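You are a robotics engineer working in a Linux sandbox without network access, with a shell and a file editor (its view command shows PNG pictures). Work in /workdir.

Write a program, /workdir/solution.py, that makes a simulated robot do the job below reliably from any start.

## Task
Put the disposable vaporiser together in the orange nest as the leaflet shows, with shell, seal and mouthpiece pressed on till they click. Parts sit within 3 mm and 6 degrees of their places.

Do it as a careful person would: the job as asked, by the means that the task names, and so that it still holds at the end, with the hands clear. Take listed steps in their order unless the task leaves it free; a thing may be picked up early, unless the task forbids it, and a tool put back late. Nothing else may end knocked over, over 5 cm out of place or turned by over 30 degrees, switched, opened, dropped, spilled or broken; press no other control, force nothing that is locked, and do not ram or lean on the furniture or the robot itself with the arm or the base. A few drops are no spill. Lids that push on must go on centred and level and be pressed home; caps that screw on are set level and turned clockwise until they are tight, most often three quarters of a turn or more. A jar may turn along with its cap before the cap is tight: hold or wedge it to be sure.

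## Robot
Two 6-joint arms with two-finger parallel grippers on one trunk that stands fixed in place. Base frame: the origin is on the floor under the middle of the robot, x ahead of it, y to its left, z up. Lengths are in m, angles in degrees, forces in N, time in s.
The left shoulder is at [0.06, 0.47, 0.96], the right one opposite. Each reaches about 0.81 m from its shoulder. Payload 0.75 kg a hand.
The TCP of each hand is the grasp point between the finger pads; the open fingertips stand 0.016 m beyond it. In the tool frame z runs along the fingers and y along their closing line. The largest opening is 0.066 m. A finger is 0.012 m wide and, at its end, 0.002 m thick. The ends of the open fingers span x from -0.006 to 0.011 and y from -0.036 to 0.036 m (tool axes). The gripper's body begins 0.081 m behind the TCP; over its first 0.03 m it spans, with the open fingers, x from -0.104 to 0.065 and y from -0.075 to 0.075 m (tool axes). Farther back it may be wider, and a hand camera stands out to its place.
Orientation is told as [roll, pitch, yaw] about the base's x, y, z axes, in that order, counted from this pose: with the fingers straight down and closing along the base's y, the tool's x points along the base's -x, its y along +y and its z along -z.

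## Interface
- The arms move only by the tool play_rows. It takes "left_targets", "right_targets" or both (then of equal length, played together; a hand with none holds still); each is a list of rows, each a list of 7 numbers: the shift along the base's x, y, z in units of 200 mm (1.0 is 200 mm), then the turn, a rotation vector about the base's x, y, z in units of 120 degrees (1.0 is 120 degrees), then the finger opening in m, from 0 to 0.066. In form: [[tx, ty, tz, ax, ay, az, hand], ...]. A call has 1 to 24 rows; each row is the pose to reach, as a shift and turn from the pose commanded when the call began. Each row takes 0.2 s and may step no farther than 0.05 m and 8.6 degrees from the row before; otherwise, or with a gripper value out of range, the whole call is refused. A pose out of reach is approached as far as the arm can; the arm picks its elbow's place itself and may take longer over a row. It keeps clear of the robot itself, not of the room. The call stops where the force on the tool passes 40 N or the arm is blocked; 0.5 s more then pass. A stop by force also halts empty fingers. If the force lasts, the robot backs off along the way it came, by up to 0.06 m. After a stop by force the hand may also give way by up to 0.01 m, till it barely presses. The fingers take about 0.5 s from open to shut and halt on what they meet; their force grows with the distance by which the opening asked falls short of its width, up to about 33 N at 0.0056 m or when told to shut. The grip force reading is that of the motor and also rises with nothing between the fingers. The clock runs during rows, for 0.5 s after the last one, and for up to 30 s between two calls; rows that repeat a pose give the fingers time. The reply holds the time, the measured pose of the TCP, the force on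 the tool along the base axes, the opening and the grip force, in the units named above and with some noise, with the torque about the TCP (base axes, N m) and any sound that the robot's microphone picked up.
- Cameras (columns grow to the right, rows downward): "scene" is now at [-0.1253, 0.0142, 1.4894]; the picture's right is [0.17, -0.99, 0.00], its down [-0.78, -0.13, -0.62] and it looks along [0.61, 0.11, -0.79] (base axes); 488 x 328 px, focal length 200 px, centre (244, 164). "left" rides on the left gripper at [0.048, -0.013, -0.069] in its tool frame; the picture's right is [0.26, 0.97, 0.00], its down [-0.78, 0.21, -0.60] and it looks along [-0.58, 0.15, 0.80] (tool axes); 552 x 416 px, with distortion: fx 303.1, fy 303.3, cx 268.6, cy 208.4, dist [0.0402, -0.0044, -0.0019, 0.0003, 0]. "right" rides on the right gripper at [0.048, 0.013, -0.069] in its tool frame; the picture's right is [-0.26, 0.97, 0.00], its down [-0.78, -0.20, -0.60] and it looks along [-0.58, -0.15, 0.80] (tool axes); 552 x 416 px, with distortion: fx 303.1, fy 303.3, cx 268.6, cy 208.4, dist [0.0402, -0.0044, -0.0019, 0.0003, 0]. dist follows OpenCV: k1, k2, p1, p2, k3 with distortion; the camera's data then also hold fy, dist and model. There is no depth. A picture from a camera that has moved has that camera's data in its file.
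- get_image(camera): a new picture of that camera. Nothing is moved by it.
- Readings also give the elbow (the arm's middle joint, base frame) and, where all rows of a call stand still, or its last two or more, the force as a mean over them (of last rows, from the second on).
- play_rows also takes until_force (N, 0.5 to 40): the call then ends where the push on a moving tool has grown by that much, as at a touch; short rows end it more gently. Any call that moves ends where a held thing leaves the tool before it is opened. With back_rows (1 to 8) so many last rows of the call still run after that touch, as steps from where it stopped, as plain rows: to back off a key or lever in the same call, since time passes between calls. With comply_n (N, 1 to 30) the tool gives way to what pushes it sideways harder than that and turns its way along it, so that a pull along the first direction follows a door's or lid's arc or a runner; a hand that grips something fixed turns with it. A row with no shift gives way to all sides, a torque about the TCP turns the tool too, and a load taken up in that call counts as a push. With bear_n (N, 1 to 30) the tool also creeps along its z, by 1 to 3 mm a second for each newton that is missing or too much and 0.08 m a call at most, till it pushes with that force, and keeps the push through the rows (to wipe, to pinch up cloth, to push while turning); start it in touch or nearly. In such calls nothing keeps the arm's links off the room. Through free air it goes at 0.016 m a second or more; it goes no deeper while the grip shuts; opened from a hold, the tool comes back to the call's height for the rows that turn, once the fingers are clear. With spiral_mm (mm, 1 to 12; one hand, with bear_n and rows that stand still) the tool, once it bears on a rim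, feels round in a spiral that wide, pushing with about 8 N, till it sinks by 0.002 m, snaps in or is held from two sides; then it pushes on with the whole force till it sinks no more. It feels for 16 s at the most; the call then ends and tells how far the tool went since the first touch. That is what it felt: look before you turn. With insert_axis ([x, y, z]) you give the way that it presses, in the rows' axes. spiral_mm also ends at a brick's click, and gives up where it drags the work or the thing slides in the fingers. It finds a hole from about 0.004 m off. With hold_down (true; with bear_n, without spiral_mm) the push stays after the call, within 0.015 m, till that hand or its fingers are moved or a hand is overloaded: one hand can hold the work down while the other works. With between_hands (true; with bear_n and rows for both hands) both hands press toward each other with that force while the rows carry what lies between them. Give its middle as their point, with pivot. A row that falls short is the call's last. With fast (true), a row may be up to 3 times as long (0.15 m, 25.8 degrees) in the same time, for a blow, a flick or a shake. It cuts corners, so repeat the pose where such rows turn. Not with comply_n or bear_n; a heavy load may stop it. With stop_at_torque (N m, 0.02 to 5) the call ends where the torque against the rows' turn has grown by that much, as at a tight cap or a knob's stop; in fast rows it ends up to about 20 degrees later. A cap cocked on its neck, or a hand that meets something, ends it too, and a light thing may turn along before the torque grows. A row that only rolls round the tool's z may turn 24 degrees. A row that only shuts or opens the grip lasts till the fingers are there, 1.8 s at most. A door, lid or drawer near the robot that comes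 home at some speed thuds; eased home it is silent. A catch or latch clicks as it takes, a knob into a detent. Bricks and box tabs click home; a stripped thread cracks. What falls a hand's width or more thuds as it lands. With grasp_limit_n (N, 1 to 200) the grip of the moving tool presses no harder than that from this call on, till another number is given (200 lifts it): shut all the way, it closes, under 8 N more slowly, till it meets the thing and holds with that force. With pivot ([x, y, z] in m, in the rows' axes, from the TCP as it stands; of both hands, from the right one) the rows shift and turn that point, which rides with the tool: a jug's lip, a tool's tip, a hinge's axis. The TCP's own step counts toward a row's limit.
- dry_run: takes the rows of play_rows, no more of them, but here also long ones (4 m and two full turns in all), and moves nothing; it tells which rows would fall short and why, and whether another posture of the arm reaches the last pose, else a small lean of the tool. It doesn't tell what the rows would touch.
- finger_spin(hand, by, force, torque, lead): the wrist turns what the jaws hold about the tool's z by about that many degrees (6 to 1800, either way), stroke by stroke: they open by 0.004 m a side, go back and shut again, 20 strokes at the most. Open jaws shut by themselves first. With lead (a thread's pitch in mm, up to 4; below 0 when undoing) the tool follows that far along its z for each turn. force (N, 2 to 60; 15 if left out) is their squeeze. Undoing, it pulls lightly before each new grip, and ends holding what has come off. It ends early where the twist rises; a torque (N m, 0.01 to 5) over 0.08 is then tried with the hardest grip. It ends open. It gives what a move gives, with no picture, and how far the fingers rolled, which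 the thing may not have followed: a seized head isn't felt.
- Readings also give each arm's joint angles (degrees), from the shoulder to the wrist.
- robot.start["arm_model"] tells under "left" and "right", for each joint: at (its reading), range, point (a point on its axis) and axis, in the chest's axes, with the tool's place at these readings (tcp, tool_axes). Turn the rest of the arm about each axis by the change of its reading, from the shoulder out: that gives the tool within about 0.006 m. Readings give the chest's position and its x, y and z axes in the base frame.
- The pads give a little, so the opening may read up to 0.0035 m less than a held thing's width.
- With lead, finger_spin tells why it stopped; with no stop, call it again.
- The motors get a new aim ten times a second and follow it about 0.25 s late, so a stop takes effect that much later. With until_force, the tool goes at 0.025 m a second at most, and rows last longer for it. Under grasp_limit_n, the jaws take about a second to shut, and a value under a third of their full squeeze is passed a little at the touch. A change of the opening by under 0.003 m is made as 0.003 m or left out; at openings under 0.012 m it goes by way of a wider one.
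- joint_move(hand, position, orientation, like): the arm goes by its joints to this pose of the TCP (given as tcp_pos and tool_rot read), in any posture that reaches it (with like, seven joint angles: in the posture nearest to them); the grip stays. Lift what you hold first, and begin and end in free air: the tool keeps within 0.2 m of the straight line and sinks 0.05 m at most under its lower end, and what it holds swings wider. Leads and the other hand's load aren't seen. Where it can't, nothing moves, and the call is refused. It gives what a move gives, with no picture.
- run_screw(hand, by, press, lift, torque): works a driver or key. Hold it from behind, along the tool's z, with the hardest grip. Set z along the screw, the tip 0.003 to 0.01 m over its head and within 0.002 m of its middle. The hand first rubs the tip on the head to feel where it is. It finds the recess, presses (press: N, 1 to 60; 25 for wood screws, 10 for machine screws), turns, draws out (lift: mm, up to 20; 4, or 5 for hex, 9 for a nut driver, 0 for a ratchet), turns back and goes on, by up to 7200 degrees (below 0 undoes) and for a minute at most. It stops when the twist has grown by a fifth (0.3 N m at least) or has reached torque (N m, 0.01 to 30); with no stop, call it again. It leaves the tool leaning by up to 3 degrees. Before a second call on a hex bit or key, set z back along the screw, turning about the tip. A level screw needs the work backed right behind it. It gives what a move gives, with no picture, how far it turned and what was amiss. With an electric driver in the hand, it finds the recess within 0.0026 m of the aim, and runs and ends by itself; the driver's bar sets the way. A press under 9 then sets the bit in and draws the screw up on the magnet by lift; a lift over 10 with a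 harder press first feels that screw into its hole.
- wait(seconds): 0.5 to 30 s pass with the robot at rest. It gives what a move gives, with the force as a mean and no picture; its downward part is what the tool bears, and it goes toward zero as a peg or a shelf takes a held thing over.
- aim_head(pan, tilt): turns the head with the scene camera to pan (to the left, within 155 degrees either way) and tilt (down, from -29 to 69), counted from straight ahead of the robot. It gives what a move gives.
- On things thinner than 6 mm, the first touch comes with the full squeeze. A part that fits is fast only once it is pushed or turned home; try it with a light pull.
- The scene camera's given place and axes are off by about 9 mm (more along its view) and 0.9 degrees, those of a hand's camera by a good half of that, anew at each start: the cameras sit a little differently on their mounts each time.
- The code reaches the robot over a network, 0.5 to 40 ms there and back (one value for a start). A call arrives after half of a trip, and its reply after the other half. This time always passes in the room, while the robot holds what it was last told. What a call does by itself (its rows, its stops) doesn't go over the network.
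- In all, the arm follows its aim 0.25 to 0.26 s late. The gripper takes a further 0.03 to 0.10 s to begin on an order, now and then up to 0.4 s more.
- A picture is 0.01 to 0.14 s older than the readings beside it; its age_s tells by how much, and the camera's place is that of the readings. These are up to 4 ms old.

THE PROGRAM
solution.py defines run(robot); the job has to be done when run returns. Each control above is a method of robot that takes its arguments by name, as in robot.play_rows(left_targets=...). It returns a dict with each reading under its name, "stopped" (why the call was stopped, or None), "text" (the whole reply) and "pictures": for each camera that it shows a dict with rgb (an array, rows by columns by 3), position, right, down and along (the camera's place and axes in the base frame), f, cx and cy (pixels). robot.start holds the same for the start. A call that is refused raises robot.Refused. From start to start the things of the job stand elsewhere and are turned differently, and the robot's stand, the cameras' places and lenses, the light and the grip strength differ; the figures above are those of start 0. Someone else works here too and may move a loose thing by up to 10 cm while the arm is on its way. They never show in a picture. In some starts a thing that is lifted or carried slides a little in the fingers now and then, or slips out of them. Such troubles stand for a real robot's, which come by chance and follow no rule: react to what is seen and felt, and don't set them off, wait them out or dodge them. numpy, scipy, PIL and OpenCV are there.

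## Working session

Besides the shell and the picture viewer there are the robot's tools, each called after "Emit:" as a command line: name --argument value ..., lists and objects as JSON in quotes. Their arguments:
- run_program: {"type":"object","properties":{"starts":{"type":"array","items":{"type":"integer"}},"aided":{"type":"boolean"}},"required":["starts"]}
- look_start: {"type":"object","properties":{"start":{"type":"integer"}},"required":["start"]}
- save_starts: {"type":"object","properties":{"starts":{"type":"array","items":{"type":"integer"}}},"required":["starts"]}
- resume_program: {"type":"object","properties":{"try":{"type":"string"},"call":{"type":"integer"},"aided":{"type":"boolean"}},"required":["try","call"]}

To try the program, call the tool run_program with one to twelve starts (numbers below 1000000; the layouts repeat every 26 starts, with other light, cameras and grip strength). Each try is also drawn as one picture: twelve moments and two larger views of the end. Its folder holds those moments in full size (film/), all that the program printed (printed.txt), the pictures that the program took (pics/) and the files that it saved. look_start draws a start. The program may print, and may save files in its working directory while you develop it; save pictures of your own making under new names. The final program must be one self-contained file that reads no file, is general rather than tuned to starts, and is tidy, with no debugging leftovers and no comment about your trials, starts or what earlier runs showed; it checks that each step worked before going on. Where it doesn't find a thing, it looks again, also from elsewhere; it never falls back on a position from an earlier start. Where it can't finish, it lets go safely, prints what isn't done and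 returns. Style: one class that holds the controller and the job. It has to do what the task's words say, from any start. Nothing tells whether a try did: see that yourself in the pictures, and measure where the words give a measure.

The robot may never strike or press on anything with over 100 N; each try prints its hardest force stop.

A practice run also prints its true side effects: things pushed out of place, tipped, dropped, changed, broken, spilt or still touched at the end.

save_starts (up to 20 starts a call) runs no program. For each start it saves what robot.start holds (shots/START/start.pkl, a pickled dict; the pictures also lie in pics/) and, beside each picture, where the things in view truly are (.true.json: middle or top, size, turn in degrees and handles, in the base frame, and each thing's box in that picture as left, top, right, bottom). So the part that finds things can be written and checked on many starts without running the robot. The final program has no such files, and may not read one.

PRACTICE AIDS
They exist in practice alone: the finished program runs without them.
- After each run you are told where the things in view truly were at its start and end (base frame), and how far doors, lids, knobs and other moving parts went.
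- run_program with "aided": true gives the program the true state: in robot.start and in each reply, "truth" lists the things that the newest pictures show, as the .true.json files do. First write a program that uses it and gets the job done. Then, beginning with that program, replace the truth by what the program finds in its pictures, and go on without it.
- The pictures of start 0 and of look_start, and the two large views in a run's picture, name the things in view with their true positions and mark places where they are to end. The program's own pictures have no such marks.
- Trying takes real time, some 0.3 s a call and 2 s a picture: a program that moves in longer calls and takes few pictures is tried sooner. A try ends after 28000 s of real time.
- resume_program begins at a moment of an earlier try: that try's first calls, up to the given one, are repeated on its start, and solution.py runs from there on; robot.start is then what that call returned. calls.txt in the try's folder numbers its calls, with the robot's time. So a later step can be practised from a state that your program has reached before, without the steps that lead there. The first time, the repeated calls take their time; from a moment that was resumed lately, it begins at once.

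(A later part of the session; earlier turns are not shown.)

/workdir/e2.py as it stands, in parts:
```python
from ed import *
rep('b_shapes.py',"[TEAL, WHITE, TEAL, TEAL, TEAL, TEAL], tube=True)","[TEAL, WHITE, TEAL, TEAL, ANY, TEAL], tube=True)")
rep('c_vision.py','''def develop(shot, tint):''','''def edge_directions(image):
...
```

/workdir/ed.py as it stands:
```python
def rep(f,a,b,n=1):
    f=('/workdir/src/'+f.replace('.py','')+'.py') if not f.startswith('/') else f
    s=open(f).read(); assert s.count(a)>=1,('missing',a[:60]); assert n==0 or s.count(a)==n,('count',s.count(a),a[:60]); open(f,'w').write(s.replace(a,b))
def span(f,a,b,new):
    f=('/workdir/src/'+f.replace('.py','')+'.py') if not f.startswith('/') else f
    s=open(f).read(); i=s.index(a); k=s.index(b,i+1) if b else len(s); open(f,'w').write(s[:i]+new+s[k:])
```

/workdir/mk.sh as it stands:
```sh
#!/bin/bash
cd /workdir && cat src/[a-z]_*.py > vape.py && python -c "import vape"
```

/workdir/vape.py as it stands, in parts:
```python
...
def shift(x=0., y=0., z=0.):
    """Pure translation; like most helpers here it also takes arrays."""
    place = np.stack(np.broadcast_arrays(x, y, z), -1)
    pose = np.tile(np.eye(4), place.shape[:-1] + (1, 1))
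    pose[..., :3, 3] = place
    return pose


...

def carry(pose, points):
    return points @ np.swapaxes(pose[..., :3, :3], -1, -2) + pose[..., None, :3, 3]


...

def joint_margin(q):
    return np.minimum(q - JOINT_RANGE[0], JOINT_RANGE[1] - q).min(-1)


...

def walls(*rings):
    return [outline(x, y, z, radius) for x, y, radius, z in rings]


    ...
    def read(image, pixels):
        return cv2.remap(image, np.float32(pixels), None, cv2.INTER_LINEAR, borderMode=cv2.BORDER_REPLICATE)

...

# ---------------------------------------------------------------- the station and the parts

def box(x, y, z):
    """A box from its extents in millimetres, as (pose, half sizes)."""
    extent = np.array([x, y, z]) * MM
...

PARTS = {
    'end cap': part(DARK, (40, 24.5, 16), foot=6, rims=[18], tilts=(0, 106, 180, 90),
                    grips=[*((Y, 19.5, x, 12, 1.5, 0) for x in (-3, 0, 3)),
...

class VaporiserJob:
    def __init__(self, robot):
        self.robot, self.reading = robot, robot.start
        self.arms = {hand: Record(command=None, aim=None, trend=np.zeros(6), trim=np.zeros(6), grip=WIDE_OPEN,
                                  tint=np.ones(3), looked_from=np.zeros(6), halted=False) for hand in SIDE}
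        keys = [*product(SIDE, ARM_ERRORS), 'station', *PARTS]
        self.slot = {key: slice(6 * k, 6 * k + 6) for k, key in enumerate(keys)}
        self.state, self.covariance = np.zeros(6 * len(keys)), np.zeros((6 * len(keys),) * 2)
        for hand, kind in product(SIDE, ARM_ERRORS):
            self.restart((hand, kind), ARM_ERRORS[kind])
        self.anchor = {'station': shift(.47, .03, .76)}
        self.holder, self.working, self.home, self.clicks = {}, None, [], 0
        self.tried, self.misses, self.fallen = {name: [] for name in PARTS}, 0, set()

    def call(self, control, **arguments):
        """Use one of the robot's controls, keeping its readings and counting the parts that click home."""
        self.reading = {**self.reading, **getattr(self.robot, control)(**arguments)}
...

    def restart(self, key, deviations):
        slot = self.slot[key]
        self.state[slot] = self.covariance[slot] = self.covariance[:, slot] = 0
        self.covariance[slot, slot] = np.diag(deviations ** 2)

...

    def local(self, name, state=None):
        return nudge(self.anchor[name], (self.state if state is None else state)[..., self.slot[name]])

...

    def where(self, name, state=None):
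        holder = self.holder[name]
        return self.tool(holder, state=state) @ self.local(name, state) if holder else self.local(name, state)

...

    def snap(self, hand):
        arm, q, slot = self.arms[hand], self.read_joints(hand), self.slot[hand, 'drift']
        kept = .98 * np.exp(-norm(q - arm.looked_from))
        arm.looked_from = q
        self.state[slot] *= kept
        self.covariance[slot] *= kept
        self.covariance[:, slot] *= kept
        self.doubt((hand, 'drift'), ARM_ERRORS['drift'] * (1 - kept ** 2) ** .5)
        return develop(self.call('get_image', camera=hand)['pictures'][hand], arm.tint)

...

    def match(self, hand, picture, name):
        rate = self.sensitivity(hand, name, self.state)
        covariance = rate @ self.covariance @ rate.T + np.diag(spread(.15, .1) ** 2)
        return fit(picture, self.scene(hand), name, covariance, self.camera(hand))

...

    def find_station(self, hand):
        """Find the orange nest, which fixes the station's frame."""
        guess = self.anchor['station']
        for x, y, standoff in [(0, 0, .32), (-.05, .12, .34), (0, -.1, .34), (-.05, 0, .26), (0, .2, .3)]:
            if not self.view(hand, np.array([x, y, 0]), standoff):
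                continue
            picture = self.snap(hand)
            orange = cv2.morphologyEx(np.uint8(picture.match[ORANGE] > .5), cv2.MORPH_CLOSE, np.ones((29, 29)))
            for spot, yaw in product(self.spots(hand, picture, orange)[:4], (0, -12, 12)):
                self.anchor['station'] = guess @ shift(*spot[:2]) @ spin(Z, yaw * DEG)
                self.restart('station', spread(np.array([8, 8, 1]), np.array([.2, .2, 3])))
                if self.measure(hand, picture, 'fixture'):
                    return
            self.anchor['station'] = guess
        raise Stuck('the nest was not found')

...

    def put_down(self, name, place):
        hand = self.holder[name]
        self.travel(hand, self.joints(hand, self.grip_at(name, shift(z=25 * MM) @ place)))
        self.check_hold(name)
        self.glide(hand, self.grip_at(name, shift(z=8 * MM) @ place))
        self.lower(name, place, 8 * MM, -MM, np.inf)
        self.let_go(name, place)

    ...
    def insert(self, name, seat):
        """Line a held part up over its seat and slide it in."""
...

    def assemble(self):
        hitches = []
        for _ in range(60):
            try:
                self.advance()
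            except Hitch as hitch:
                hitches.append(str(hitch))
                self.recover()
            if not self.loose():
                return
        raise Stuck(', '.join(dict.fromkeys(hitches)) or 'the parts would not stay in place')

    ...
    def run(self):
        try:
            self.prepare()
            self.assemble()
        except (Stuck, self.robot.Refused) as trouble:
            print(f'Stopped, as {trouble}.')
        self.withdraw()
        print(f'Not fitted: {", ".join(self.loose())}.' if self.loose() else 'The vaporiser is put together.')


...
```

```bash
cd /workdir; cat mv.py | head -20; export OMP_NUM_THREADS=1; for r in 26 27; do python mv.py $r | cut -c1-170; done | head -30
```

```text
import pickle,glob,sys,re,numpy as np
N=['end cap','filled core','teal shell','top seal','mouthpiece']
for r in sys.argv[1].split(','):
  for d in sorted(glob.glob('/workdir/runs/%03d_*'%int(r))):
    last={}; touched=set()
    for f in sorted(glob.glob(d+'/dbg/*.pkl')):
        D=pickle.load(open(f,'rb')); T=D['truth']; m=D['mem']
        if 'filled core' in T and 'st' not in last: c=T['filled core']['centre']; last['st']=np.array([c[0]+.01,c[1]-.13,.76])
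        for n,k in zip(N,['end cap','core','shell','seal','mouthpiece']):
            if m.get('tried',{}).get(k) or m['holder'].get(k) or k in m['home']: touched.add(n)
            if n in T:
                p=np.array(T[n]['centre'])
                if n in last and n not in touched and np.linalg.norm(p-last[n][0])>.004: print(d[-12:],f[-7:-4],n,np.round((last[n][0]-last['st'])*1e3),'->',np.round((p-last['st'])*1e3),'%.0f mm'%(np.linalg.norm(p-last[n][0])*1e3),'yaw %.0f -> %.0f'%(last[n][1],T[n]['yaw']),'t%.0f'%m['reading']['clock'])
                last[n]=(p,T[n]['yaw'])
print(T['end cap'])
/026_start13 007 top seal [-74.  51.  11.] -> [-82.  78.  11.] 28 mm yaw 113 -> 118 t64
/026_start13 008 top seal [-82.  78.  11.] -> [-100.  143.   11.] 67 mm yaw 118 -> 107 t71
/026_start15 007 teal shell [-92.  34.  12.] -> [-151.   25.   13.] 60 mm yaw -83 -> -83 t60
/026_start22 025 end cap [   3. -164.    8.] -> [ -65. -163.    8.] 68 mm yaw -119 -> -117 t222
{'name': 'end cap', 'centre': [0.48, 0.03, 0.774], 'size': [0.04, 0.025, 0.016], 'yaw': 90.0, 'tilt': 0, 'foot_top_z': [0.766, 0.782]}
/027_start14 043 teal shell [  20. -221.   12.] -> [ -59. -266.   13.] 91 mm yaw -179 -> 178 t379
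s/027_start2 027 end cap [  14. -128.    8.] -> [-30. -85.   8.] 62 mm yaw -42 -> -37 t234
/027_start24 026 end cap [ 46. 102.   8.] -> [ 52. 156.   8.] 54 mm yaw 88 -> 88 t216
s/027_start8 008 teal shell [-87.  30.  12.] -> [-92. -52.  13.] 82 mm yaw -43 -> -43 t70
{'name': 'end cap', 'centre': [0.43, 0.08, 0.774], 'size': [0.04, 0.025, 0.016], 'yaw': -90.0, 'tilt': 0, 'foot_top_z': [0.766, 0.782]}
```

```bash
cd /workdir; cat > /tmp/e5.py <<'EOF'
import sys; sys.path.insert(0,'/workdir')
from ed import *
def doc(f,sig,text):
    ind=' '*(len(sig)-len(sig.lstrip())+4)
    rep(f,sig+'\n',sig+'\n'+ind+'"""'+text+'"""\n')
rep('e_job',"self.anchor = {'station': shift(.47, .03, .76)}","self.anchor = {'station': shift(.47, .03, .76)}     # where the search for the nest begins")
rep('e_job',"class VaporiserJob:\n",'''class VaporiserJob:
    """The controller and the job.

    The filter's state has six numbers for each kind of arm error, for the station and for each part;
    the latter are steps from a pose kept in anchor. The parts whose place is known are the keys of
    holder, which names the hand that has them. The parts that have been checked in the nest are in home.
    """

''')
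doc('e_job',"    def local(self, name, state=None):","The pose of a part on the bench or in its hand, or of the station in the robot's frame.")
doc('e_job',"    def where(self, name, state=None):","A part's pose in the station's frame.")
doc('e_job',"    def snap(self, hand):","Take a picture; the arm's drift is forgotten by as much as it has moved since the last one.")
doc('e_job',"    def match(self, hand, picture, name):","Fit a body to a picture, within what is believed about it.")
doc('e_job',"    def restart(self, key, deviations):","Forget what the filter has learned about one thing.")
doc('a_head',"def joint_margin(q):","How far the joints are from their nearest limit.")
doc('a_head',"def carry(pose, points):","Take points out of a pose's frame.")
doc('b_shapes',"def walls(*rings):","Outlines from rows of (half width, half thickness, corner radius, height).")
doc('h_work',"    def put_down(self, name, place):","Set a held part down on the bench.")
doc('h_work',"    def assemble(self):","Fit the parts in the leaflet's order, trying again after each hitch.")
rep('d_station',"PARTS = {\n","PARTS = {     # in the order of the leaflet\n")
rep('d_station',"# ---------------------------------------------------------------- the station and the parts\n","\n\n# ---------------------------------------------------------------- the station and the parts\n") if False else None
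rep('h_work',"except (Stuck, self.robot.Refused) as trouble:","except (Stuck, self.robot.Refused, np.linalg.LinAlgError) as trouble:")
EOF
python /tmp/e5.py; ./mk.sh; awk 'length>120' vape.py; python -m pyflakes vape.py 2>&1 | head; python -m pycodestyle --max-line-length=120 vape.py 2>&1 | head; grep -n -B3 "^# ------" vape.py | grep -v "^--" | cut -c1-60 | head -40; python - <<'EOF'
import ast,re
s=open('/workdir/vape.py').read(); t=ast.parse(s)
names=[n.name for n in ast.walk(t) if isinstance(n,ast.FunctionDef)]+[x.id for n in t.body if isinstance(n,ast.Assign) for g in n.targets for x in ast.walk(g) if isinstance(x,ast.Name)]
print([n for n in names if len(re.findall(r'\b'+n+r'\b',s))<2])
EOF
```

```text
python3.13: No module named pyflakes
python3.13: No module named pycodestyle
23-X, Y, Z = range(3)
24-
25-
26:# -------------------------------------------------------
66-    return np.r_[np.ones(3) * mm * MM, np.ones(3) * degre
67-
68-
69:# -------------------------------------------------------
128-            np.array([.14, .42 + 1.55 * reach, .31, .11,
129-
130-
131:# ------------------------------------------------------
250-}
251-
252-
253:# ------------------------------------------------------
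464-                  quality=(support[0] > .2) @ contrast /
465-                  surprise=(step @ prior @ step) ** .5)
466-
467:# ------------------------------------------------------
606-        free[k] = np.minimum(free[k], distance(flat[k], 
607-    return free.reshape(points.shape[:-1]).min(-1)
608-
609:# ------------------------------------------------------
['__init__']
```

```bash
cd /workdir; sed -i '1i\\' src/d_station.py src/e_job.py; ./mk.sh; grep -n -B3 "^# ------" vape.py | tail -9 | cut -c1-50; python - <<'EOF'
import re
L=open('/workdir/vape.py').read().split('\n')
for i,l in enumerate(L):
    if l.startswith(('def ','class ')) and not (L[i-1]=='' and (L[i-2]=='' or L[i-2].startswith('#'))): print('blank',i,l)
    if l!=l.rstrip(): print('trail',i)
    if i>2 and l=='' and L[i-1]=='' and L[i-2]=='': print('3blank',i)
EOF
cp vape.py solution.py; cp vape.py final_a.py; python -c "import solution"
```

```text
465-                  surprise=(step @ prior @ ste
466-
467-
468:# --------------------------------------------
--
608-    return free.reshape(points.shape[:-1]).min
609-
610-
611:# --------------------------------------------
```

Emit:
run_program --starts '[52000,52001,52002,52003,52004,52005,52006,52007,52008,52009,52010,52011]'

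```text
start 52000: the program ran to its end; ended at 783 s after 383 calls; force stops 0; side effects: none; picture: runs/032_start52000/film.png
truly, at the start (base frame, m): end cap middle [0.358, 0.033, 0.768], turned -46.0 degrees; filled core middle [0.52, 0.26, 0.806], turned -90.0 degrees; teal shell middle [0.44, 0.055, 0.772], turned 126.0 degrees; top seal middle [0.426, 0.169, 0.771], turned 45.0 degrees; mouthpiece middle [0.544, -0.092, 0.771], turned -144.0 degrees; belt stop key middle [0.64, -0.035, 0.825], slid to -0.0 (shut 0.0, open 0.005); counter zero key middle [0.64, -0.098, 0.825], slid to -0.0 (shut 0.0, open 0.005); emergency stop middle [0.633, -0.175, 0.843], slid to -0.0 (shut 0.0, open 0.009); belt start key middle [0.64, 0.028, 0.825], slid to -0.0 (shut 0.0, open 0.005)
truly, at the end (base frame, m): end cap middle [0.53, 0.13, 0.774], turned 90.0 degrees; teal shell middle [0.53, 0.13, 0.811], turned 90.0 degrees; mouthpiece middle [0.53, 0.13, 0.868], turned 89.0 degrees; test key middle [0.619, -0.347, 0.81], slid to -0.0 (shut 0.0, open 0.005); tester power switch middle [0.673, -0.347, 0.81], turned to 90.0 degrees (shut 0.0, open 90.0)
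truly, parts that move: belt stop key slides from 0 (shut) to 5 (open) mm: -0 at the start, -0 to -0 on the way, -0 at the end; counter zero key slides from 0 (shut) to 5 (open) mm: -0 at the start, -0 to -0 on the way, -0 at the end; emergency stop slides from 0 (shut) to 9 (open) mm: -0 at the start, -0 to -0 on the way, -0 at the end; belt start key slides from 0 (shut) to 5 (open) mm: -0 at the start, -0 to -0 on the way, -0 at the end; test key slides from 0 (shut) to 5 (open) mm: -0 at the start, -0 to -0 on the way, -0 at the end; tester power switch turns from 0 (shut) to 90 (open) degrees: 90 at the start, 90 to 90 on the way, 90 at the end; main switch of the belt turns from 0 (shut) to 90 (open) degrees: 90 at the start, 90 to 90 on the way, 90 at the end; top right parts cabinet drawer slides from 0 (shut) to 125 (open) mm: 0 at the start, 0 to 0 on the way, 0 at the end
The vaporiser is put together.

start 52001: the program ran to its end; ended at 785 s after 376 calls; force stops 0; side effects: none; picture: runs/032_start52001/film.png
truly, at the start (base frame, m): end cap middle [0.451, 0.314, 0.768], turned -175.0 degrees; filled core middle [0.42, 0.21, 0.806], turned -90.0 degrees; teal shell middle [0.346, 0.04, 0.772], turned 106.0 degrees; top seal middle [0.453, -0.033, 0.771], turned -63.0 degrees; mouthpiece middle [0.396, -0.235, 0.771], turned -121.0 degrees; belt stop key middle [0.54, -0.085, 0.825], slid to -0.0 (shut 0.0, open 0.005); belt start key middle [0.54, -0.022, 0.825], slid to -0.0 (shut 0.0, open 0.005); counter zero key middle [0.54, -0.148, 0.825], slid to -0.0 (shut 0.0, open 0.005); emergency stop middle [0.533, -0.225, 0.843], slid to -0.0 (shut 0.0, open 0.009); main switch of the belt middle [0.648, -0.022, 0.825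], turned to 90.0 degrees (shut 0.0, open 90.0); belt speed dial middle [0.648, -0.098, 0.825], turned to 70.0 degrees (shut 0.0, open 140.0); bench lamp switch middle [0.648, -0.174, 0.825], turned to 90.0 degrees (shut 0.0, open 90.0); reject bin middle [0.61, 0.15, 0.802], turned -90.0 degrees; call lamp switch middle [0.648, -0.25, 0.825], turned to 0.0 degrees (shut 0.0, open 90.0); top right parts cabinet drawer middle [0.725, 0.324, 0.929], slid to 0.0 (shut 0.0, open 0.125); tester power switch middle [0.573, -0.397, 0.81], turned to 90.0 degrees (shut 0.0, open 90.0)
truly, at the end (base frame, m): end cap middle [0.43, 0.08, 0.774], turned 90.0 degrees; teal shell middle [0.43, 0.08, 0.811], turned 90.0 degrees; mouthpiece middle [0.43, 0.08, 0.868], turned 90.0 degrees; test key middle [0.519, -0.397, 0.81], slid to -0.0 (shut 0.0, open 0.005); tester power switch middle [0.573, -0.397, 0.81], turned to 90.0 degrees (shut 0.0, open 90.0); emergency stop middle [0.533, -0.225, 0.843], slid to -0.0 (shut 0.0, open 0.009); top third parts cabinet drawer middle [0.725, 0.421, 0.929], slid to 0.0 (shut 0.0, open 0.125); call lamp switch middle [0.648, -0.25, 0.825], turned to 0.0 degrees (shut 0.0, open 90.0)
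truly, parts that move: belt stop key slides from 0 (shut) to 5 (open) mm: -0 at the start, -0 to -0 on the way, -0 at the end; belt start key slides from 0 (shut) to 5 (open) mm: -0 at the start, -0 to -0 on the way, -0 at the end; counter zero key slides from 0 (shut) to 5 (open) mm: -0 at the start, -0 to -0 on the way, -0 at the end; emergency stop slides from 0 (shut) to 9 (open) mm: -0 at the start, -0 to -0 on the way, -0 at the end; main switch of the belt turns from 0 (shut) to 90 (open) degrees: 90 at the start, 90 to 90 on the way, 90 at the end; belt speed dial turns from 0 (shut) to 140 (open) degrees: 70 at the start, 70 to 70 on the way, 70 at the end; bench lamp switch turns from 0 (shut) to 90 (open) degrees: 90 at the start, 90 to 90 on the way, 90 at the end; call lamp switch turns from 0 (shut) to 90 (open) degrees: 0 at the start, 0 to 0 on the way, 0 at the end
The vaporiser is put together.

start 52002: the program ran to its end; ended at 770 s after 370 calls; force stops 0; side effects: none; picture: runs/032_start52002/film.png
truly, at the start (base frame, m): end cap middle [0.444, -0.048, 0.768], turned -42.0 degrees; filled core middle [0.42, 0.21, 0.806], turned -90.0 degrees; teal shell middle [0.421, -0.166, 0.772], turned 140.0 degrees; top seal middle [0.304, 0.145, 0.771], turned -20.0 degrees; mouthpiece middle [0.285, 0.024, 0.771], turned 160.0 degrees; emergency stop middle [0.533, -0.225, 0.843], slid to -0.0 (shut 0.0, open 0.009); counter zero key middle [0.54, -0.148, 0.825], slid to -0.0 (shut 0.0, open 0.005); belt stop key middle [0.54, -0.085, 0.825], slid to -0.0 (shut 0.0, open 0.005); reject bin middle [0.61, 0.15, 0.802], turned -90.0 degrees; bench lamp switch middle [0.648, -0.174, 0.825], turned to 90.0 degrees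 (shut 0.0, open 90.0); belt speed dial middle [0.648, -0.098, 0.825], turned to 70.0 degrees (shut 0.0, open 140.0); top right parts cabinet drawer middle [0.725, 0.324, 0.929], slid to 0.0 (shut 0.0, open 0.125); call lamp switch middle [0.648, -0.25, 0.825], turned to 0.0 degrees (shut 0.0, open 90.0); main switch of the belt middle [0.648, -0.022, 0.825], turned to 90.0 degrees (shut 0.0, open 90.0); middle right parts cabinet drawer middle [0.725, 0.324, 0.858], slid to 0.0 (shut 0.0, open 0.125); tester power switch middle [0.573, -0.397, 0.81], turned to 90.0 degrees (shut 0.0, open 90.0)
truly, at the end (base frame, m): end cap middle [0.43, 0.08, 0.774], turned -90.0 degrees; teal shell middle [0.43, 0.08, 0.811], turned 90.0 degrees; mouthpiece middle [0.43, 0.08, 0.868], turned 90.0 degrees; test key middle [0.519, -0.397, 0.81], slid to -0.0 (shut 0.0, open 0.005); tester power switch middle [0.573, -0.397, 0.81], turned to 90.0 degrees (shut 0.0, open 90.0); emergency stop middle [0.533, -0.225, 0.843], slid to -0.0 (shut 0.0, open 0.009); top third parts cabinet drawer middle [0.725, 0.421, 0.929], slid to 0.0 (shut 0.0, open 0.125); call lamp switch middle [0.648, -0.25, 0.825], turned to 0.0 degrees (shut 0.0, open 90.0); top right parts cabinet drawer middle [0.725, 0.324, 0.929], slid to 0.0 (shut 0.0, open 0.125)
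truly, parts that move: emergency stop slides from 0 (shut) to 9 (open) mm: -0 at the start, -0 to -0 on the way, -0 at the end; counter zero key slides from 0 (shut) to 5 (open) mm: -0 at the start, -0 to -0 on the way, -0 at the end; belt stop key slides from 0 (shut) to 5 (open) mm: -0 at the start, -0 to -0 on the way, -0 at the end; bench lamp switch turns from 0 (shut) to 90 (open) degrees: 90 at the start, 90 to 90 on the way, 90 at the end; belt speed dial turns from 0 (shut) to 140 (open) degrees: 70 at the start, 70 to 70 on the way, 70 at the end; top right parts cabinet drawer slides from 0 (shut) to 125 (open) mm: 0 at the start, 0 to 0 on the way, 0 at the end; call lamp switch turns from 0 (shut) to 90 (open) degrees: 0 at the start, 0 to 0 on the way, 0 at the end; main switch of the belt turns from 0 (shut) to 90 (open) degrees: 90 at the start, 90 to 90 on the way, 90 at the end
The vaporiser is put together.

start 52003: the program ran to its end; ended at 2770 s after 1549 calls; force stops 4, the hardest at 40 N; side effects: none; picture: runs/032_start52003/film.png
truly, at the start (base frame, m): end cap middle [0.299, 0.034, 0.768], turned 73.0 degrees; filled core middle [0.42, 0.21, 0.806], turned -90.0 degrees; teal shell middle [0.439, -0.101, 0.772], turned 48.0 degrees; top seal middle [0.324, 0.141, 0.771], turned -108.0 degrees; mouthpiece middle [0.346, -0.131, 0.771], turned -15.0 degrees; belt stop key middle [0.54, -0.085, 0.825], slid to -0.0 (shut 0.0, open 0.005); counter zero key middle [0.54, -0.148, 0.825], slid to -0.0 (shut 0.0, open 0.005); belt start key middle [0.54, -0.022, 0.825], slid to -0.0 (shut 0.0, open 0.005); emergency stop middle [0.533, -0.225, 0.843], slid to -0.0 (shut 0.0, open 0.009); reject bin middle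 [0.61, 0.15, 0.802], turned -90.0 degrees; belt speed dial middle [0.648, -0.098, 0.825], turned to 70.0 degrees (shut 0.0, open 140.0); main switch of the belt middle [0.648, -0.022, 0.825], turned to 90.0 degrees (shut 0.0, open 90.0); bench lamp switch middle [0.648, -0.174, 0.825], turned to 90.0 degrees (shut 0.0, open 90.0); top right parts cabinet drawer middle [0.725, 0.324, 0.929], slid to 0.0 (shut 0.0, open 0.125); call lamp switch middle [0.648, -0.25, 0.825], turned to 0.0 degrees (shut 0.0, open 90.0); test key middle [0.519, -0.397, 0.81], slid to -0.0 (shut 0.0, open 0.005)
truly, at the end (base frame, m): end cap middle [0.43, 0.08, 0.774], turned 89.0 degrees; filled core middle [0.43, 0.08, 0.812], turned -91.0 degrees; teal shell middle [0.43, 0.08, 0.811], turned -91.0 degrees; top seal middle [0.324, 0.141, 0.771], turned -108.0 degrees; mouthpiece middle [0.346, -0.131, 0.771], turned -15.0 degrees; test key middle [0.519, -0.397, 0.81], slid to -0.0 (shut 0.0, open 0.005); tester power switch middle [0.573, -0.397, 0.81], turned to 90.0 degrees (shut 0.0, open 90.0); emergency stop middle [0.533, -0.225, 0.843], slid to -0.0 (shut 0.0, open 0.009); top third parts cabinet drawer middle [0.725, 0.421, 0.929], slid to 0.0 (shut 0.0, open 0.125); call lamp switch middle [0.648, -0.25, 0.825], turned to 0.0 degrees (shut 0.0, open 90.0); top second parts cabinet drawer middle [0.725, 0.518, 0.929], slid to 0.0 (shut 0.0, open 0.125); top right parts cabinet drawer middle [0.725, 0.324, 0.929], slid to 0.0 (shut 0.0, open 0.125)
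truly, parts that move: belt stop key slides from 0 (shut) to 5 (open) mm: -0 at the start, -0 to -0 on the way, -0 at the end; counter zero key slides from 0 (shut) to 5 (open) mm: -0 at the start, -0 to -0 on the way, -0 at the end; belt start key slides from 0 (shut) to 5 (open) mm: -0 at the start, -0 to -0 on the way, -0 at the end; emergency stop slides from 0 (shut) to 9 (open) mm: -0 at the start, -0 to -0 on the way, -0 at the end; belt speed dial turns from 0 (shut) to 140 (open) degrees: 70 at the start, 70 to 70 on the way, 70 at the end; main switch of the belt turns from 0 (shut) to 90 (open) degrees: 90 at the start, 90 to 90 on the way, 90 at the end; bench lamp switch turns from 0 (shut) to 90 (open) degrees: 90 at the start, 90 to 90 on the way, 90 at the end; top right parts cabinet drawer slides from 0 (shut) to 125 (open) mm: 0 at the start, 0 to 0 on the way, 0 at the end
Stopped, as the left arm was stopped, the shell did not click.
Not fitted: shell, seal, mouthpiece.

start 52004: the program ran to its end; ended at 743 s after 368 calls; force stops 0; side effects: none; picture: runs/032_start52004/film.png
truly, at the start (base frame, m): end cap middle [0.367, 0.092, 0.768], turned -52.0 degrees; filled core middle [0.42, 0.26, 0.806], turned -90.0 degrees; teal shell middle [0.45, -0.055, 0.772], turned -27.0 degrees; top seal middle [0.291, 0.001, 0.771], turned -102.0 degrees; mouthpiece middle [0.377, -0.164, 0.771], turned 116.0 degrees; emergency stop middle [0.533, -0.175, 0.843], slid to -0.0 (shut 0.0, open 0.009); counter zero key middle [0.54, -0.098, 0.825], slid to -0.0 (shut 0.0, open 0.005); belt stop key middle [0.54, -0.035, 0.825], slid to -0.0 (shut 0.0, open 0.005); belt start key middle [0.54, 0.028, 0.825], slid to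 -0.0 (shut 0.0, open 0.005); bench lamp switch middle [0.648, -0.124, 0.825], turned to 90.0 degrees (shut 0.0, open 90.0); reject bin middle [0.61, 0.2, 0.802], turned -90.0 degrees; belt speed dial middle [0.648, -0.048, 0.825], turned to 70.0 degrees (shut 0.0, open 140.0); test key middle [0.519, -0.347, 0.81], slid to -0.0 (shut 0.0, open 0.005); call lamp switch middle [0.648, -0.2, 0.825], turned to 0.0 degrees (shut 0.0, open 90.0); main switch of the belt middle [0.648, 0.028, 0.825], turned to 90.0 degrees (shut 0.0, open 90.0); tester power switch middle [0.573, -0.347, 0.81], turned to 90.0 degrees (shut 0.0, open 90.0)
truly, at the end (base frame, m): end cap middle [0.43, 0.13, 0.774], turned -91.0 degrees; teal shell middle [0.43, 0.13, 0.811], turned 90.0 degrees; mouthpiece middle [0.43, 0.13, 0.868], turned 91.0 degrees; test key middle [0.519, -0.347, 0.81], slid to -0.0 (shut 0.0, open 0.005); tester power switch middle [0.573, -0.347, 0.81], turned to 90.0 degrees (shut 0.0, open 90.0); emergency stop middle [0.533, -0.175, 0.843], slid to -0.0 (shut 0.0, open 0.009); top right parts cabinet drawer middle [0.725, 0.374, 0.929], slid to 0.0 (shut 0.0, open 0.125); top third parts cabinet drawer middle [0.725, 0.471, 0.929], slid to 0.0 (shut 0.0, open 0.125)
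truly, parts that move: emergency stop slides from 0 (shut) to 9 (open) mm: -0 at the start, -0 to -0 on the way, -0 at the end; counter zero key slides from 0 (shut) to 5 (open) mm: -0 at the start, -0 to -0 on the way, -0 at the end; belt stop key slides from 0 (shut) to 5 (open) mm: -0 at the start, -0 to -0 on the way, -0 at the end; belt start key slides from 0 (shut) to 5 (open) mm: -0 at the start, -0 to -0 on the way, -0 at the end; bench lamp switch turns from 0 (shut) to 90 (open) degrees: 90 at the start, 90 to 90 on the way, 90 at the end; belt speed dial turns from 0 (shut) to 140 (open) degrees: 70 at the start, 70 to 70 on the way, 70 at the end; test key slides from 0 (shut) to 5 (open) mm: -0 at the start, -0 to -0 on the way, -0 at the end; call lamp switch turns from 0 (shut) to 90 (open) degrees: 0 at the start, 0 to 0 on the way, 0 at the end
The vaporiser is put together.

start 52005: the program ran to its end; ended at 713 s after 350 calls; force stops 0; side effects: none; picture: runs/032_start52005/film.png
truly, at the start (base frame, m): end cap middle [0.544, 0.288, 0.768], turned -154.0 degrees; filled core middle [0.42, 0.21, 0.806], turned -90.0 degrees; teal shell middle [0.433, -0.098, 0.772], turned 40.0 degrees; top seal middle [0.282, -0.01, 0.771], turned 167.0 degrees; mouthpiece middle [0.365, 0.13, 0.771], turned -75.0 degrees; top third parts cabinet drawer middle [0.725, 0.421, 0.929], slid to 0.0 (shut 0.0, open 0.125); top right parts cabinet drawer middle [0.725, 0.324, 0.929], slid to 0.0 (shut 0.0, open 0.125); top second parts cabinet drawer middle [0.725, 0.519, 0.929], slid to 0.0 (shut 0.0, open 0.125); middle third parts cabinet drawer middle [0.725, 0.421, 0.858], slid to 0.0 (shut 0.0, open 0.125); belt stop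 key middle [0.54, -0.085, 0.825], slid to -0.0 (shut 0.0, open 0.005); belt start key middle [0.54, -0.022, 0.825], slid to -0.0 (shut 0.0, open 0.005); middle right parts cabinet drawer middle [0.725, 0.324, 0.858], slid to 0.0 (shut 0.0, open 0.125); counter zero key middle [0.54, -0.148, 0.825], slid to -0.0 (shut 0.0, open 0.005); middle second parts cabinet drawer middle [0.725, 0.519, 0.858], slid to 0.0 (shut 0.0, open 0.125); emergency stop middle [0.533, -0.225, 0.843], slid to -0.0 (shut 0.0, open 0.009); top left parts cabinet drawer middle [0.725, 0.616, 0.929], slid to 0.0 (shut 0.0, open 0.125)
truly, at the end (base frame, m): end cap middle [0.43, 0.08, 0.774], turned -90.0 degrees; teal shell middle [0.43, 0.08, 0.811], turned 90.0 degrees; mouthpiece middle [0.43, 0.08, 0.868], turned 90.0 degrees; test key middle [0.519, -0.397, 0.81], slid to -0.0 (shut 0.0, open 0.005); tester power switch middle [0.573, -0.397, 0.81], turned to 90.0 degrees (shut 0.0, open 90.0); emergency stop middle [0.533, -0.225, 0.843], slid to -0.0 (shut 0.0, open 0.009); top third parts cabinet drawer middle [0.725, 0.421, 0.929], slid to 0.0 (shut 0.0, open 0.125); call lamp switch middle [0.648, -0.25, 0.825], turned to 0.0 degrees (shut 0.0, open 90.0)
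truly, parts that move: top third parts cabinet drawer slides from 0 (shut) to 125 (open) mm: 0 at the start, 0 to 0 on the way, 0 at the end; top right parts cabinet drawer slides from 0 (shut) to 125 (open) mm: 0 at the start, 0 to 0 on the way, 0 at the end; top second parts cabinet drawer slides from 0 (shut) to 125 (open) mm: 0 at the start, 0 to 0 on the way, 0 at the end; middle third parts cabinet drawer slides from 0 (shut) to 125 (open) mm: 0 at the start, 0 to 0 on the way, 0 at the end; belt stop key slides from 0 (shut) to 5 (open) mm: -0 at the start, -0 to -0 on the way, -0 at the end; belt start key slides from 0 (shut) to 5 (open) mm: -0 at the start, -0 to -0 on the way, -0 at the end; middle right parts cabinet drawer slides from 0 (shut) to 125 (open) mm: 0 at the start, 0 to 0 on the way, 0 at the end; counter zero key slides from 0 (shut) to 5 (open) mm: -0 at the start, -0 to -0 on the way, -0 at the end
The vaporiser is put together.

start 52006: the program ran to its end; ended at 870 s after 417 calls; force stops 0; side effects: none; picture: runs/032_start52006/film.png
truly, at the start (base frame, m): end cap middle [0.461, 0.007, 0.768], turned -151.0 degrees; filled core middle [0.42, 0.21, 0.806], turned -90.0 degrees; teal shell middle [0.428, -0.101, 0.772], turned -136.0 degrees; top seal middle [0.285, -0.219, 0.771], turned 44.0 degrees; mouthpiece middle [0.318, 0.147, 0.771], turned 79.0 degrees; emergency stop middle [0.533, -0.225, 0.843], slid to -0.0 (shut 0.0, open 0.009); counter zero key middle [0.54, -0.148, 0.825], slid to -0.0 (shut 0.0, open 0.005); bench lamp switch middle [0.648, -0.174, 0.825], turned to 90.0 degrees (shut 0.0, open 90.0); call lamp switch middle [0.648, -0.25, 0.825], turned to 0.0 degrees (shut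 0.0, open 90.0); belt speed dial middle [0.648, -0.098, 0.825], turned to 70.0 degrees (shut 0.0, open 140.0); tester power switch middle [0.573, -0.397, 0.81], turned to 90.0 degrees (shut 0.0, open 90.0); main switch of the belt middle [0.648, -0.022, 0.825], turned to 90.0 degrees (shut 0.0, open 90.0); reject bin middle [0.61, 0.15, 0.802], turned -90.0 degrees
truly, at the end (base frame, m): end cap middle [0.43, 0.08, 0.774], turned -90.0 degrees; teal shell middle [0.43, 0.08, 0.811], turned 90.0 degrees; mouthpiece middle [0.43, 0.08, 0.868], turned 90.0 degrees; tester power switch middle [0.573, -0.397, 0.81], turned to 90.0 degrees (shut 0.0, open 90.0); emergency stop middle [0.533, -0.225, 0.843], slid to -0.0 (shut 0.0, open 0.009); top third parts cabinet drawer middle [0.725, 0.421, 0.929], slid to 0.0 (shut 0.0, open 0.125); call lamp switch middle [0.648, -0.25, 0.825], turned to 0.0 degrees (shut 0.0, open 90.0); top right parts cabinet drawer middle [0.725, 0.324, 0.929], slid to 0.0 (shut 0.0, open 0.125); top second parts cabinet drawer middle [0.725, 0.519, 0.929], slid to 0.0 (shut 0.0, open 0.125)
truly, parts that move: emergency stop slides from 0 (shut) to 9 (open) mm: -0 at the start, -0 to -0 on the way, -0 at the end; counter zero key slides from 0 (shut) to 5 (open) mm: -0 at the start, -0 to -0 on the way, -0 at the end; bench lamp switch turns from 0 (shut) to 90 (open) degrees: 90 at the start, 90 to 90 on the way, 90 at the end; call lamp switch turns from 0 (shut) to 90 (open) degrees: 0 at the start, 0 to 0 on the way, 0 at the end; belt speed dial turns from 0 (shut) to 140 (open) degrees: 70 at the start, 70 to 70 on the way, 70 at the end; tester power switch turns from 0 (shut) to 90 (open) degrees: 90 at the start, 90 to 90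 on the way, 90 at the end; main switch of the belt turns from 0 (shut) to 90 (open) degrees: 90 at the start, 90 to 90 on the way, 90 at the end; top third parts cabinet drawer slides from 0 (shut) to 125 (open) mm: 0 at the start, 0 to 0 on the way, 0 at the end
The vaporiser is put together.

start 52007: the program ran to its end; ended at 692 s after 349 calls; force stops 0; side effects: none; picture: runs/032_start52007/film.png
truly, at the start (base frame, m): end cap middle [0.369, -0.076, 0.768], turned 161.0 degrees; filled core middle [0.47, 0.16, 0.806], turned -90.0 degrees; teal shell middle [0.458, -0.124, 0.772], turned 13.0 degrees; top seal middle [0.389, 0.14, 0.771], turned -16.0 degrees; mouthpiece middle [0.376, 0.08, 0.771], turned -130.0 degrees; belt start key middle [0.59, -0.072, 0.825], slid to -0.0 (shut 0.0, open 0.005); belt stop key middle [0.59, -0.135, 0.825], slid to -0.0 (shut 0.0, open 0.005); counter zero key middle [0.59, -0.198, 0.825], slid to -0.0 (shut 0.0, open 0.005); emergency stop middle [0.583, -0.275, 0.843], slid to -0.0 (shut 0.0, open 0.009); main switch of the belt middle [0.698, -0.072, 0.825], turned to 90.0 degrees (shut 0.0, open 90.0); belt speed dial middle [0.698, -0.148, 0.825], turned to 70.0 degrees (shut 0.0, open 140.0); bench lamp switch middle [0.698, -0.224, 0.825], turned to 90.0 degrees (shut 0.0, open 90.0); reject bin middle [0.66, 0.1, 0.802], turned -90.0 degrees; call lamp switch middle [0.698, -0.3, 0.825], turned to 0.0 degrees (shut 0.0, open 90.0)
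truly, at the end (base frame, m): end cap middle [0.48, 0.03, 0.774], turned 90.0 degrees; teal shell middle [0.48, 0.03, 0.811], turned 90.0 degrees; mouthpiece middle [0.48, 0.03, 0.868], turned 90.0 degrees; test key middle [0.569, -0.447, 0.81], slid to -0.0 (shut 0.0, open 0.005); emergency stop middle [0.583, -0.275, 0.843], slid to -0.0 (shut 0.0, open 0.009); tester power switch middle [0.623, -0.447, 0.81], turned to 90.0 degrees (shut 0.0, open 90.0)
truly, parts that move: belt start key slides from 0 (shut) to 5 (open) mm: -0 at the start, -0 to -0 on the way, -0 at the end; belt stop key slides from 0 (shut) to 5 (open) mm: -0 at the start, -0 to -0 on the way, -0 at the end; counter zero key slides from 0 (shut) to 5 (open) mm: -0 at the start, -0 to -0 on the way, -0 at the end; emergency stop slides from 0 (shut) to 9 (open) mm: -0 at the start, -0 to -0 on the way, -0 at the end; main switch of the belt turns from 0 (shut) to 90 (open) degrees: 90 at the start, 90 to 90 on the way, 90 at the end; belt speed dial turns from 0 (shut) to 140 (open) degrees: 70 at the start, 70 to 70 on the way, 70 at the end; bench lamp switch turns from 0 (shut) to 90 (open) degrees: 90 at the start, 90 to 90 on the way, 90 at the end; call lamp switch turns from 0 (shut) to 90 (open) degrees: 0 at the start, 0 to 0 on the way, 0 at the end
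The vaporiser is put together.

start 52008: the program ran to its end; ended at 841 s after 402 calls; force stops 0; side effects: none; picture: runs/032_start52008/film.png
truly, at the start (base frame, m): end cap middle [0.249, 0.029, 0.768], turned -88.0 degrees; filled core middle [0.42, 0.21, 0.806], turned -90.0 degrees; teal shell middle [0.343, 0.11, 0.772], turned -43.0 degrees; top seal middle [0.401, -0.114, 0.771], turned -139.0 degrees; mouthpiece middle [0.359, -0.023, 0.771], turned -53.0 degrees; belt stop key middle [0.54, -0.085, 0.825], slid to -0.0 (shut 0.0, open 0.005); counter zero key middle [0.54, -0.148, 0.825], slid to -0.0 (shut 0.0, open 0.005); emergency stop middle [0.533, -0.225, 0.843], slid to -0.0 (shut 0.0, open 0.009); belt start key middle [0.54, -0.022, 0.825], slid to -0.0 (shut 0.0, open 0.005); belt speed dial middle [0.648, -0.098, 0.825], turned to 70.0 degrees (shut 0.0, open 140.0); bench lamp switch middle [0.648, -0.174, 0.825], turned to 90.0 degrees (shut 0.0, open 90.0); main switch of the belt middle [0.648, -0.022, 0.825], turned to 90.0 degrees (shut 0.0, open 90.0); reject bin middle [0.61, 0.15, 0.802], turned -90.0 degrees; call lamp switch middle [0.648, -0.25, 0.825], turned to 0.0 degrees (shut 0.0, open 90.0); tester power switch middle [0.573, -0.397, 0.81], turned to 90.0 degrees (shut 0.0, open 90.0)
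truly, at the end (base frame, m): end cap middle [0.43, 0.08, 0.774], turned -90.0 degrees; teal shell middle [0.43, 0.08, 0.811], turned 90.0 degrees; mouthpiece middle [0.43, 0.08, 0.868], turned 90.0 degrees; test key middle [0.519, -0.397, 0.81], slid to -0.0 (shut 0.0, open 0.005); tester power switch middle [0.573, -0.397, 0.81], turned to 90.0 degrees (shut 0.0, open 90.0); emergency stop middle [0.533, -0.225, 0.843], slid to -0.0 (shut 0.0, open 0.009); top third parts cabinet drawer middle [0.725, 0.421, 0.929], slid to 0.0 (shut 0.0, open 0.125); call lamp switch middle [0.648, -0.25, 0.825], turned to 0.0 degrees (shut 0.0, open 90.0)
truly, parts that move: belt stop key slides from 0 (shut) to 5 (open) mm: -0 at the start, -0 to -0 on the way, -0 at the end; counter zero key slides from 0 (shut) to 5 (open) mm: -0 at the start, -0 to -0 on the way, -0 at the end; emergency stop slides from 0 (shut) to 9 (open) mm: -0 at the start, -0 to -0 on the way, -0 at the end; belt start key slides from 0 (shut) to 5 (open) mm: -0 at the start, -0 to -0 on the way, -0 at the end; belt speed dial turns from 0 (shut) to 140 (open) degrees: 70 at the start, 70 to 70 on the way, 70 at the end; bench lamp switch turns from 0 (shut) to 90 (open) degrees: 90 at the start, 90 to 90 on the way, 90 at the end; main switch of the belt turns from 0 (shut) to 90 (open) degrees: 90 at the start, 90 to 90 on the way, 90 at the end; call lamp switch turns from 0 (shut) to 90 (open) degrees: 0 at the start, 0 to 0 on the way, 0 at the end
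The vaporiser is put together.

start 52009: the program ran to its end; ended at 795 s after 390 calls; force stops 0; side effects: none; picture: runs/032_start52009/film.png
truly, at the start (base frame, m): end cap middle [0.362, 0.008, 0.768], turned -152.0 degrees; filled core middle [0.42, 0.21, 0.806], turned -90.0 degrees; teal shell middle [0.391, -0.162, 0.772], turned 63.0 degrees; top seal middle [0.35, 0.108, 0.771], turned 146.0 degrees; mouthpiece middle [0.369, -0.069, 0.771], turned -136.0 degrees; belt stop key middle [0.54, -0.085, 0.825], slid to -0.0 (shut 0.0, open 0.005); belt start key middle [0.54, -0.022, 0.825], slid to -0.0 (shut 0.0, open 0.005); counter zero key middle [0.54, -0.148, 0.825], slid to -0.0 (shut 0.0, open 0.005); emergency stop middle [0.533, -0.225, 0.843], slid to -0.0 (shut 0.0, open 0.009); belt speed dial middle [0.648, -0.098, 0.825], turned to 70.0 degrees (shut 0.0, open 140.0); main switch of the belt middle [0.648, -0.022, 0.825], turned to 90.0 degrees (shut 0.0, open 90.0); bench lamp switch middle [0.648, -0.174, 0.825], turned to 90.0 degrees (shut 0.0, open 90.0); reject bin middle [0.61, 0.15, 0.802], turned -90.0 degrees; call lamp switch middle [0.648, -0.25, 0.825], turned to 0.0 degrees (shut 0.0, open 90.0); test key middle [0.519, -0.397, 0.81], slid to -0.0 (shut 0.0, open 0.005); tester power switch middle [0.573, -0.397, 0.81], turned to 90.0 degrees (shut 0.0, open 90.0)
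truly, at the end (base frame, m): end cap middle [0.43, 0.08, 0.774], turned 91.0 degrees; teal shell middle [0.43, 0.08, 0.811], turned 90.0 degrees; mouthpiece middle [0.43, 0.08, 0.868], turned 89.0 degrees; test key middle [0.519, -0.397, 0.81], slid to -0.0 (shut 0.0, open 0.005); tester power switch middle [0.573, -0.397, 0.81], turned to 90.0 degrees (shut 0.0, open 90.0); emergency stop middle [0.533, -0.225, 0.843], slid to -0.0 (shut 0.0, open 0.009); top third parts cabinet drawer middle [0.725, 0.421, 0.929], slid to 0.0 (shut 0.0, open 0.125); call lamp switch middle [0.648, -0.25, 0.825], turned to 0.0 degrees (shut 0.0, open 90.0)
truly, parts that move: belt stop key slides from 0 (shut) to 5 (open) mm: -0 at the start, -0 to -0 on the way, -0 at the end; belt start key slides from 0 (shut) to 5 (open) mm: -0 at the start, -0 to -0 on the way, -0 at the end; counter zero key slides from 0 (shut) to 5 (open) mm: -0 at the start, -0 to -0 on the way, -0 at the end; emergency stop slides from 0 (shut) to 9 (open) mm: -0 at the start, -0 to -0 on the way, -0 at the end; belt speed dial turns from 0 (shut) to 140 (open) degrees: 70 at the start, 70 to 70 on the way, 70 at the end; main switch of the belt turns from 0 (shut) to 90 (open) degrees: 90 at the start, 90 to 90 on the way, 90 at the end; bench lamp switch turns from 0 (shut) to 90 (open) degrees: 90 at the start, 90 to 90 on the way, 90 at the end; call lamp switch turns from 0 (shut) to 90 (open) degrees: 0 at the start, 0 to 0 on the way, 0 at the end
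The vaporiser is put together.

start 52010: the program ran to its end; ended at 870 s after 399 calls; force stops 0; side effects: none; picture: runs/032_start52010/film.png
truly, at the start (base frame, m): end cap middle [0.237, 0.029, 0.768], turned 117.0 degrees; filled core middle [0.42, 0.11, 0.806], turned -90.0 degrees; teal shell middle [0.37, -0.074, 0.776], turned -94.0 degrees; top seal middle [0.329, -0.01, 0.771], turned -139.0 degrees; mouthpiece middle [0.474, -0.017, 0.772], turned 65.0 degrees; belt stop key middle [0.54, -0.185, 0.825], slid to -0.0 (shut 0.0, open 0.005); belt start key middle [0.54, -0.122, 0.825], slid to -0.0 (shut 0.0, open 0.005); counter zero key middle [0.54, -0.248, 0.825], slid to -0.0 (shut 0.0, open 0.005); emergency stop middle [0.533, -0.325, 0.843], slid to -0.0 (shut 0.0, open 0.009); belt speed dial middle [0.648, -0.198, 0.825], turned to 70.0 degrees (shut 0.0, open 140.0); main switch of the belt middle [0.648, -0.122, 0.825], turned to 90.0 degrees (shut 0.0, open 90.0); bench lamp switch middle [0.648, -0.274, 0.825], turned to 90.0 degrees (shut 0.0, open 90.0); call lamp switch middle [0.648, -0.35, 0.825], turned to 0.0 degrees (shut 0.0, open 90.0); reject bin middle [0.61, 0.05, 0.802], turned -90.0 degrees; test key middle [0.519, -0.497, 0.81], slid to -0.0 (shut 0.0, open 0.005); tester power switch middle [0.573, -0.497, 0.81], turned to 90.0 degrees (shut 0.0, open 90.0)
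truly, at the end (base frame, m): teal shell middle [0.43, -0.02, 0.811], turned 91.0 degrees; mouthpiece middle [0.43, -0.02, 0.868], turned 90.0 degrees; emergency stop middle [0.533, -0.325, 0.843], slid to -0.0 (shut 0.0, open 0.009); test key middle [0.519, -0.497, 0.81], slid to -0.0 (shut 0.0, open 0.005); tester power switch middle [0.573, -0.497, 0.81], turned to 90.0 degrees (shut 0.0, open 90.0); call lamp switch middle [0.648, -0.35, 0.825], turned to 0.0 degrees (shut 0.0, open 90.0); bench lamp switch middle [0.648, -0.274, 0.825], turned to 90.0 degrees (shut 0.0, open 90.0); top second parts cabinet drawer middle [0.725, 0.418, 0.929], slid to 0.0 (shut 0.0, open 0.125)
truly, parts that move: belt stop key slides from 0 (shut) to 5 (open) mm: -0 at the start, -0 to -0 on the way, -0 at the end; belt start key slides from 0 (shut) to 5 (open) mm: -0 at the start, -0 to -0 on the way, -0 at the end; counter zero key slides from 0 (shut) to 5 (open) mm: -0 at the start, -0 to -0 on the way, -0 at the end; emergency stop slides from 0 (shut) to 9 (open) mm: -0 at the start, -0 to -0 on the way, -0 at the end; belt speed dial turns from 0 (shut) to 140 (open) degrees: 70 at the start, 70 to 70 on the way, 70 at the end; main switch of the belt turns from 0 (shut) to 90 (open) degrees: 90 at the start, 90 to 90 on the way, 90 at the end; bench lamp switch turns from 0 (shut) to 90 (open) degrees: 90 at the start, 90 to 90 on the way, 90 at the end; call lamp switch turns from 0 (shut) to 90 (open) degrees: 0 at the start, 0 to 0 on the way, 0 at the end
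The vaporiser is put together.

start 52011: the program ran to its end; ended at 887 s after 419 calls; force stops 0; side effects: none; picture: runs/032_start52011/film.png
truly, at the start (base frame, m): end cap middle [0.295, -0.155, 0.768], turned -77.0 degrees; filled core middle [0.42, 0.21, 0.806], turned -90.0 degrees; teal shell middle [0.441, -0.194, 0.772], turned 142.0 degrees; top seal middle [0.341, 0.004, 0.771], turned -5.0 degrees; mouthpiece middle [0.464, -0.044, 0.771], turned 55.0 degrees; belt start key middle [0.54, -0.022, 0.825], slid to -0.0 (shut 0.0, open 0.005); emergency stop middle [0.533, -0.225, 0.843], slid to -0.0 (shut 0.0, open 0.009); counter zero key middle [0.54, -0.148, 0.825], slid to -0.0 (shut 0.0, open 0.005); belt stop key middle [0.54, -0.085, 0.825], slid to -0.0 (shut 0.0, open 0.005); reject bin middle [0.61, 0.15, 0.802], turned -90.0 degrees; main switch of the belt middle [0.648, -0.022, 0.825], turned to 90.0 degrees (shut 0.0, open 90.0); bench lamp switch middle [0.648, -0.174, 0.825], turned to 90.0 degrees (shut 0.0, open 90.0); belt speed dial middle [0.648, -0.098, 0.825], turned to 70.0 degrees (shut 0.0, open 140.0); call lamp switch middle [0.648, -0.25, 0.825], turned to 0.0 degrees (shut 0.0, open 90.0); tester power switch middle [0.573, -0.397, 0.81], turned to 90.0 degrees (shut 0.0, open 90.0)
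truly, at the end (base frame, m): end cap middle [0.43, 0.08, 0.774], turned -90.0 degrees; teal shell middle [0.43, 0.08, 0.811], turned 90.0 degrees; mouthpiece middle [0.43, 0.08, 0.869], turned 91.0 degrees; test key middle [0.519, -0.397, 0.81], slid to -0.0 (shut 0.0, open 0.005); tester power switch middle [0.573, -0.397, 0.81], turned to 90.0 degrees (shut 0.0, open 90.0); emergency stop middle [0.533, -0.225, 0.843], slid to -0.0 (shut 0.0, open 0.009); top third parts cabinet drawer middle [0.725, 0.421, 0.929], slid to 0.0 (shut 0.0, open 0.125); call lamp switch middle [0.648, -0.25, 0.825], turned to 0.0 degrees (shut 0.0, open 90.0)
truly, parts that move: belt start key slides from 0 (shut) to 5 (open) mm: -0 at the start, -0 to -0 on the way, -0 at the end; emergency stop slides from 0 (shut) to 9 (open) mm: -0 at the start, -0 to -0 on the way, -0 at the end; counter zero key slides from 0 (shut) to 5 (open) mm: -0 at the start, -0 to -0 on the way, -0 at the end; belt stop key slides from 0 (shut) to 5 (open) mm: -0 at the start, -0 to -0 on the way, -0 at the end; main switch of the belt turns from 0 (shut) to 90 (open) degrees: 90 at the start, 90 to 90 on the way, 90 at the end; bench lamp switch turns from 0 (shut) to 90 (open) degrees: 90 at the start, 90 to 90 on the way, 90 at the end; belt speed dial turns from 0 (shut) to 140 (open) degrees: 70 at the start, 70 to 70 on the way, 70 at the end; call lamp switch turns from 0 (shut) to 90 (open) degrees: 0 at the start, 0 to 0 on the way, 0 at the end
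The vaporiser is put together.
```

```bash
cd /workdir
ls runs/032_start52003; wc -l runs/032_start52003/calls.txt; head -3 runs/032_start52003/calls.txt | cut -c1-300; grep -n -i -E "heard|stopp|snap|click" runs/032_start52003/calls.txt | head -10 | cut -c1-260; grep -c -i "heard" runs/032_start52004/calls.txt
```

```text
calls.txt
film
film.png
pics
printed.txt
solution.py
1549 runs/032_start52003/calls.txt
1 0.8 s joint_move
2 1.6 s joint_move
3 6.5 s play_rows
0
```

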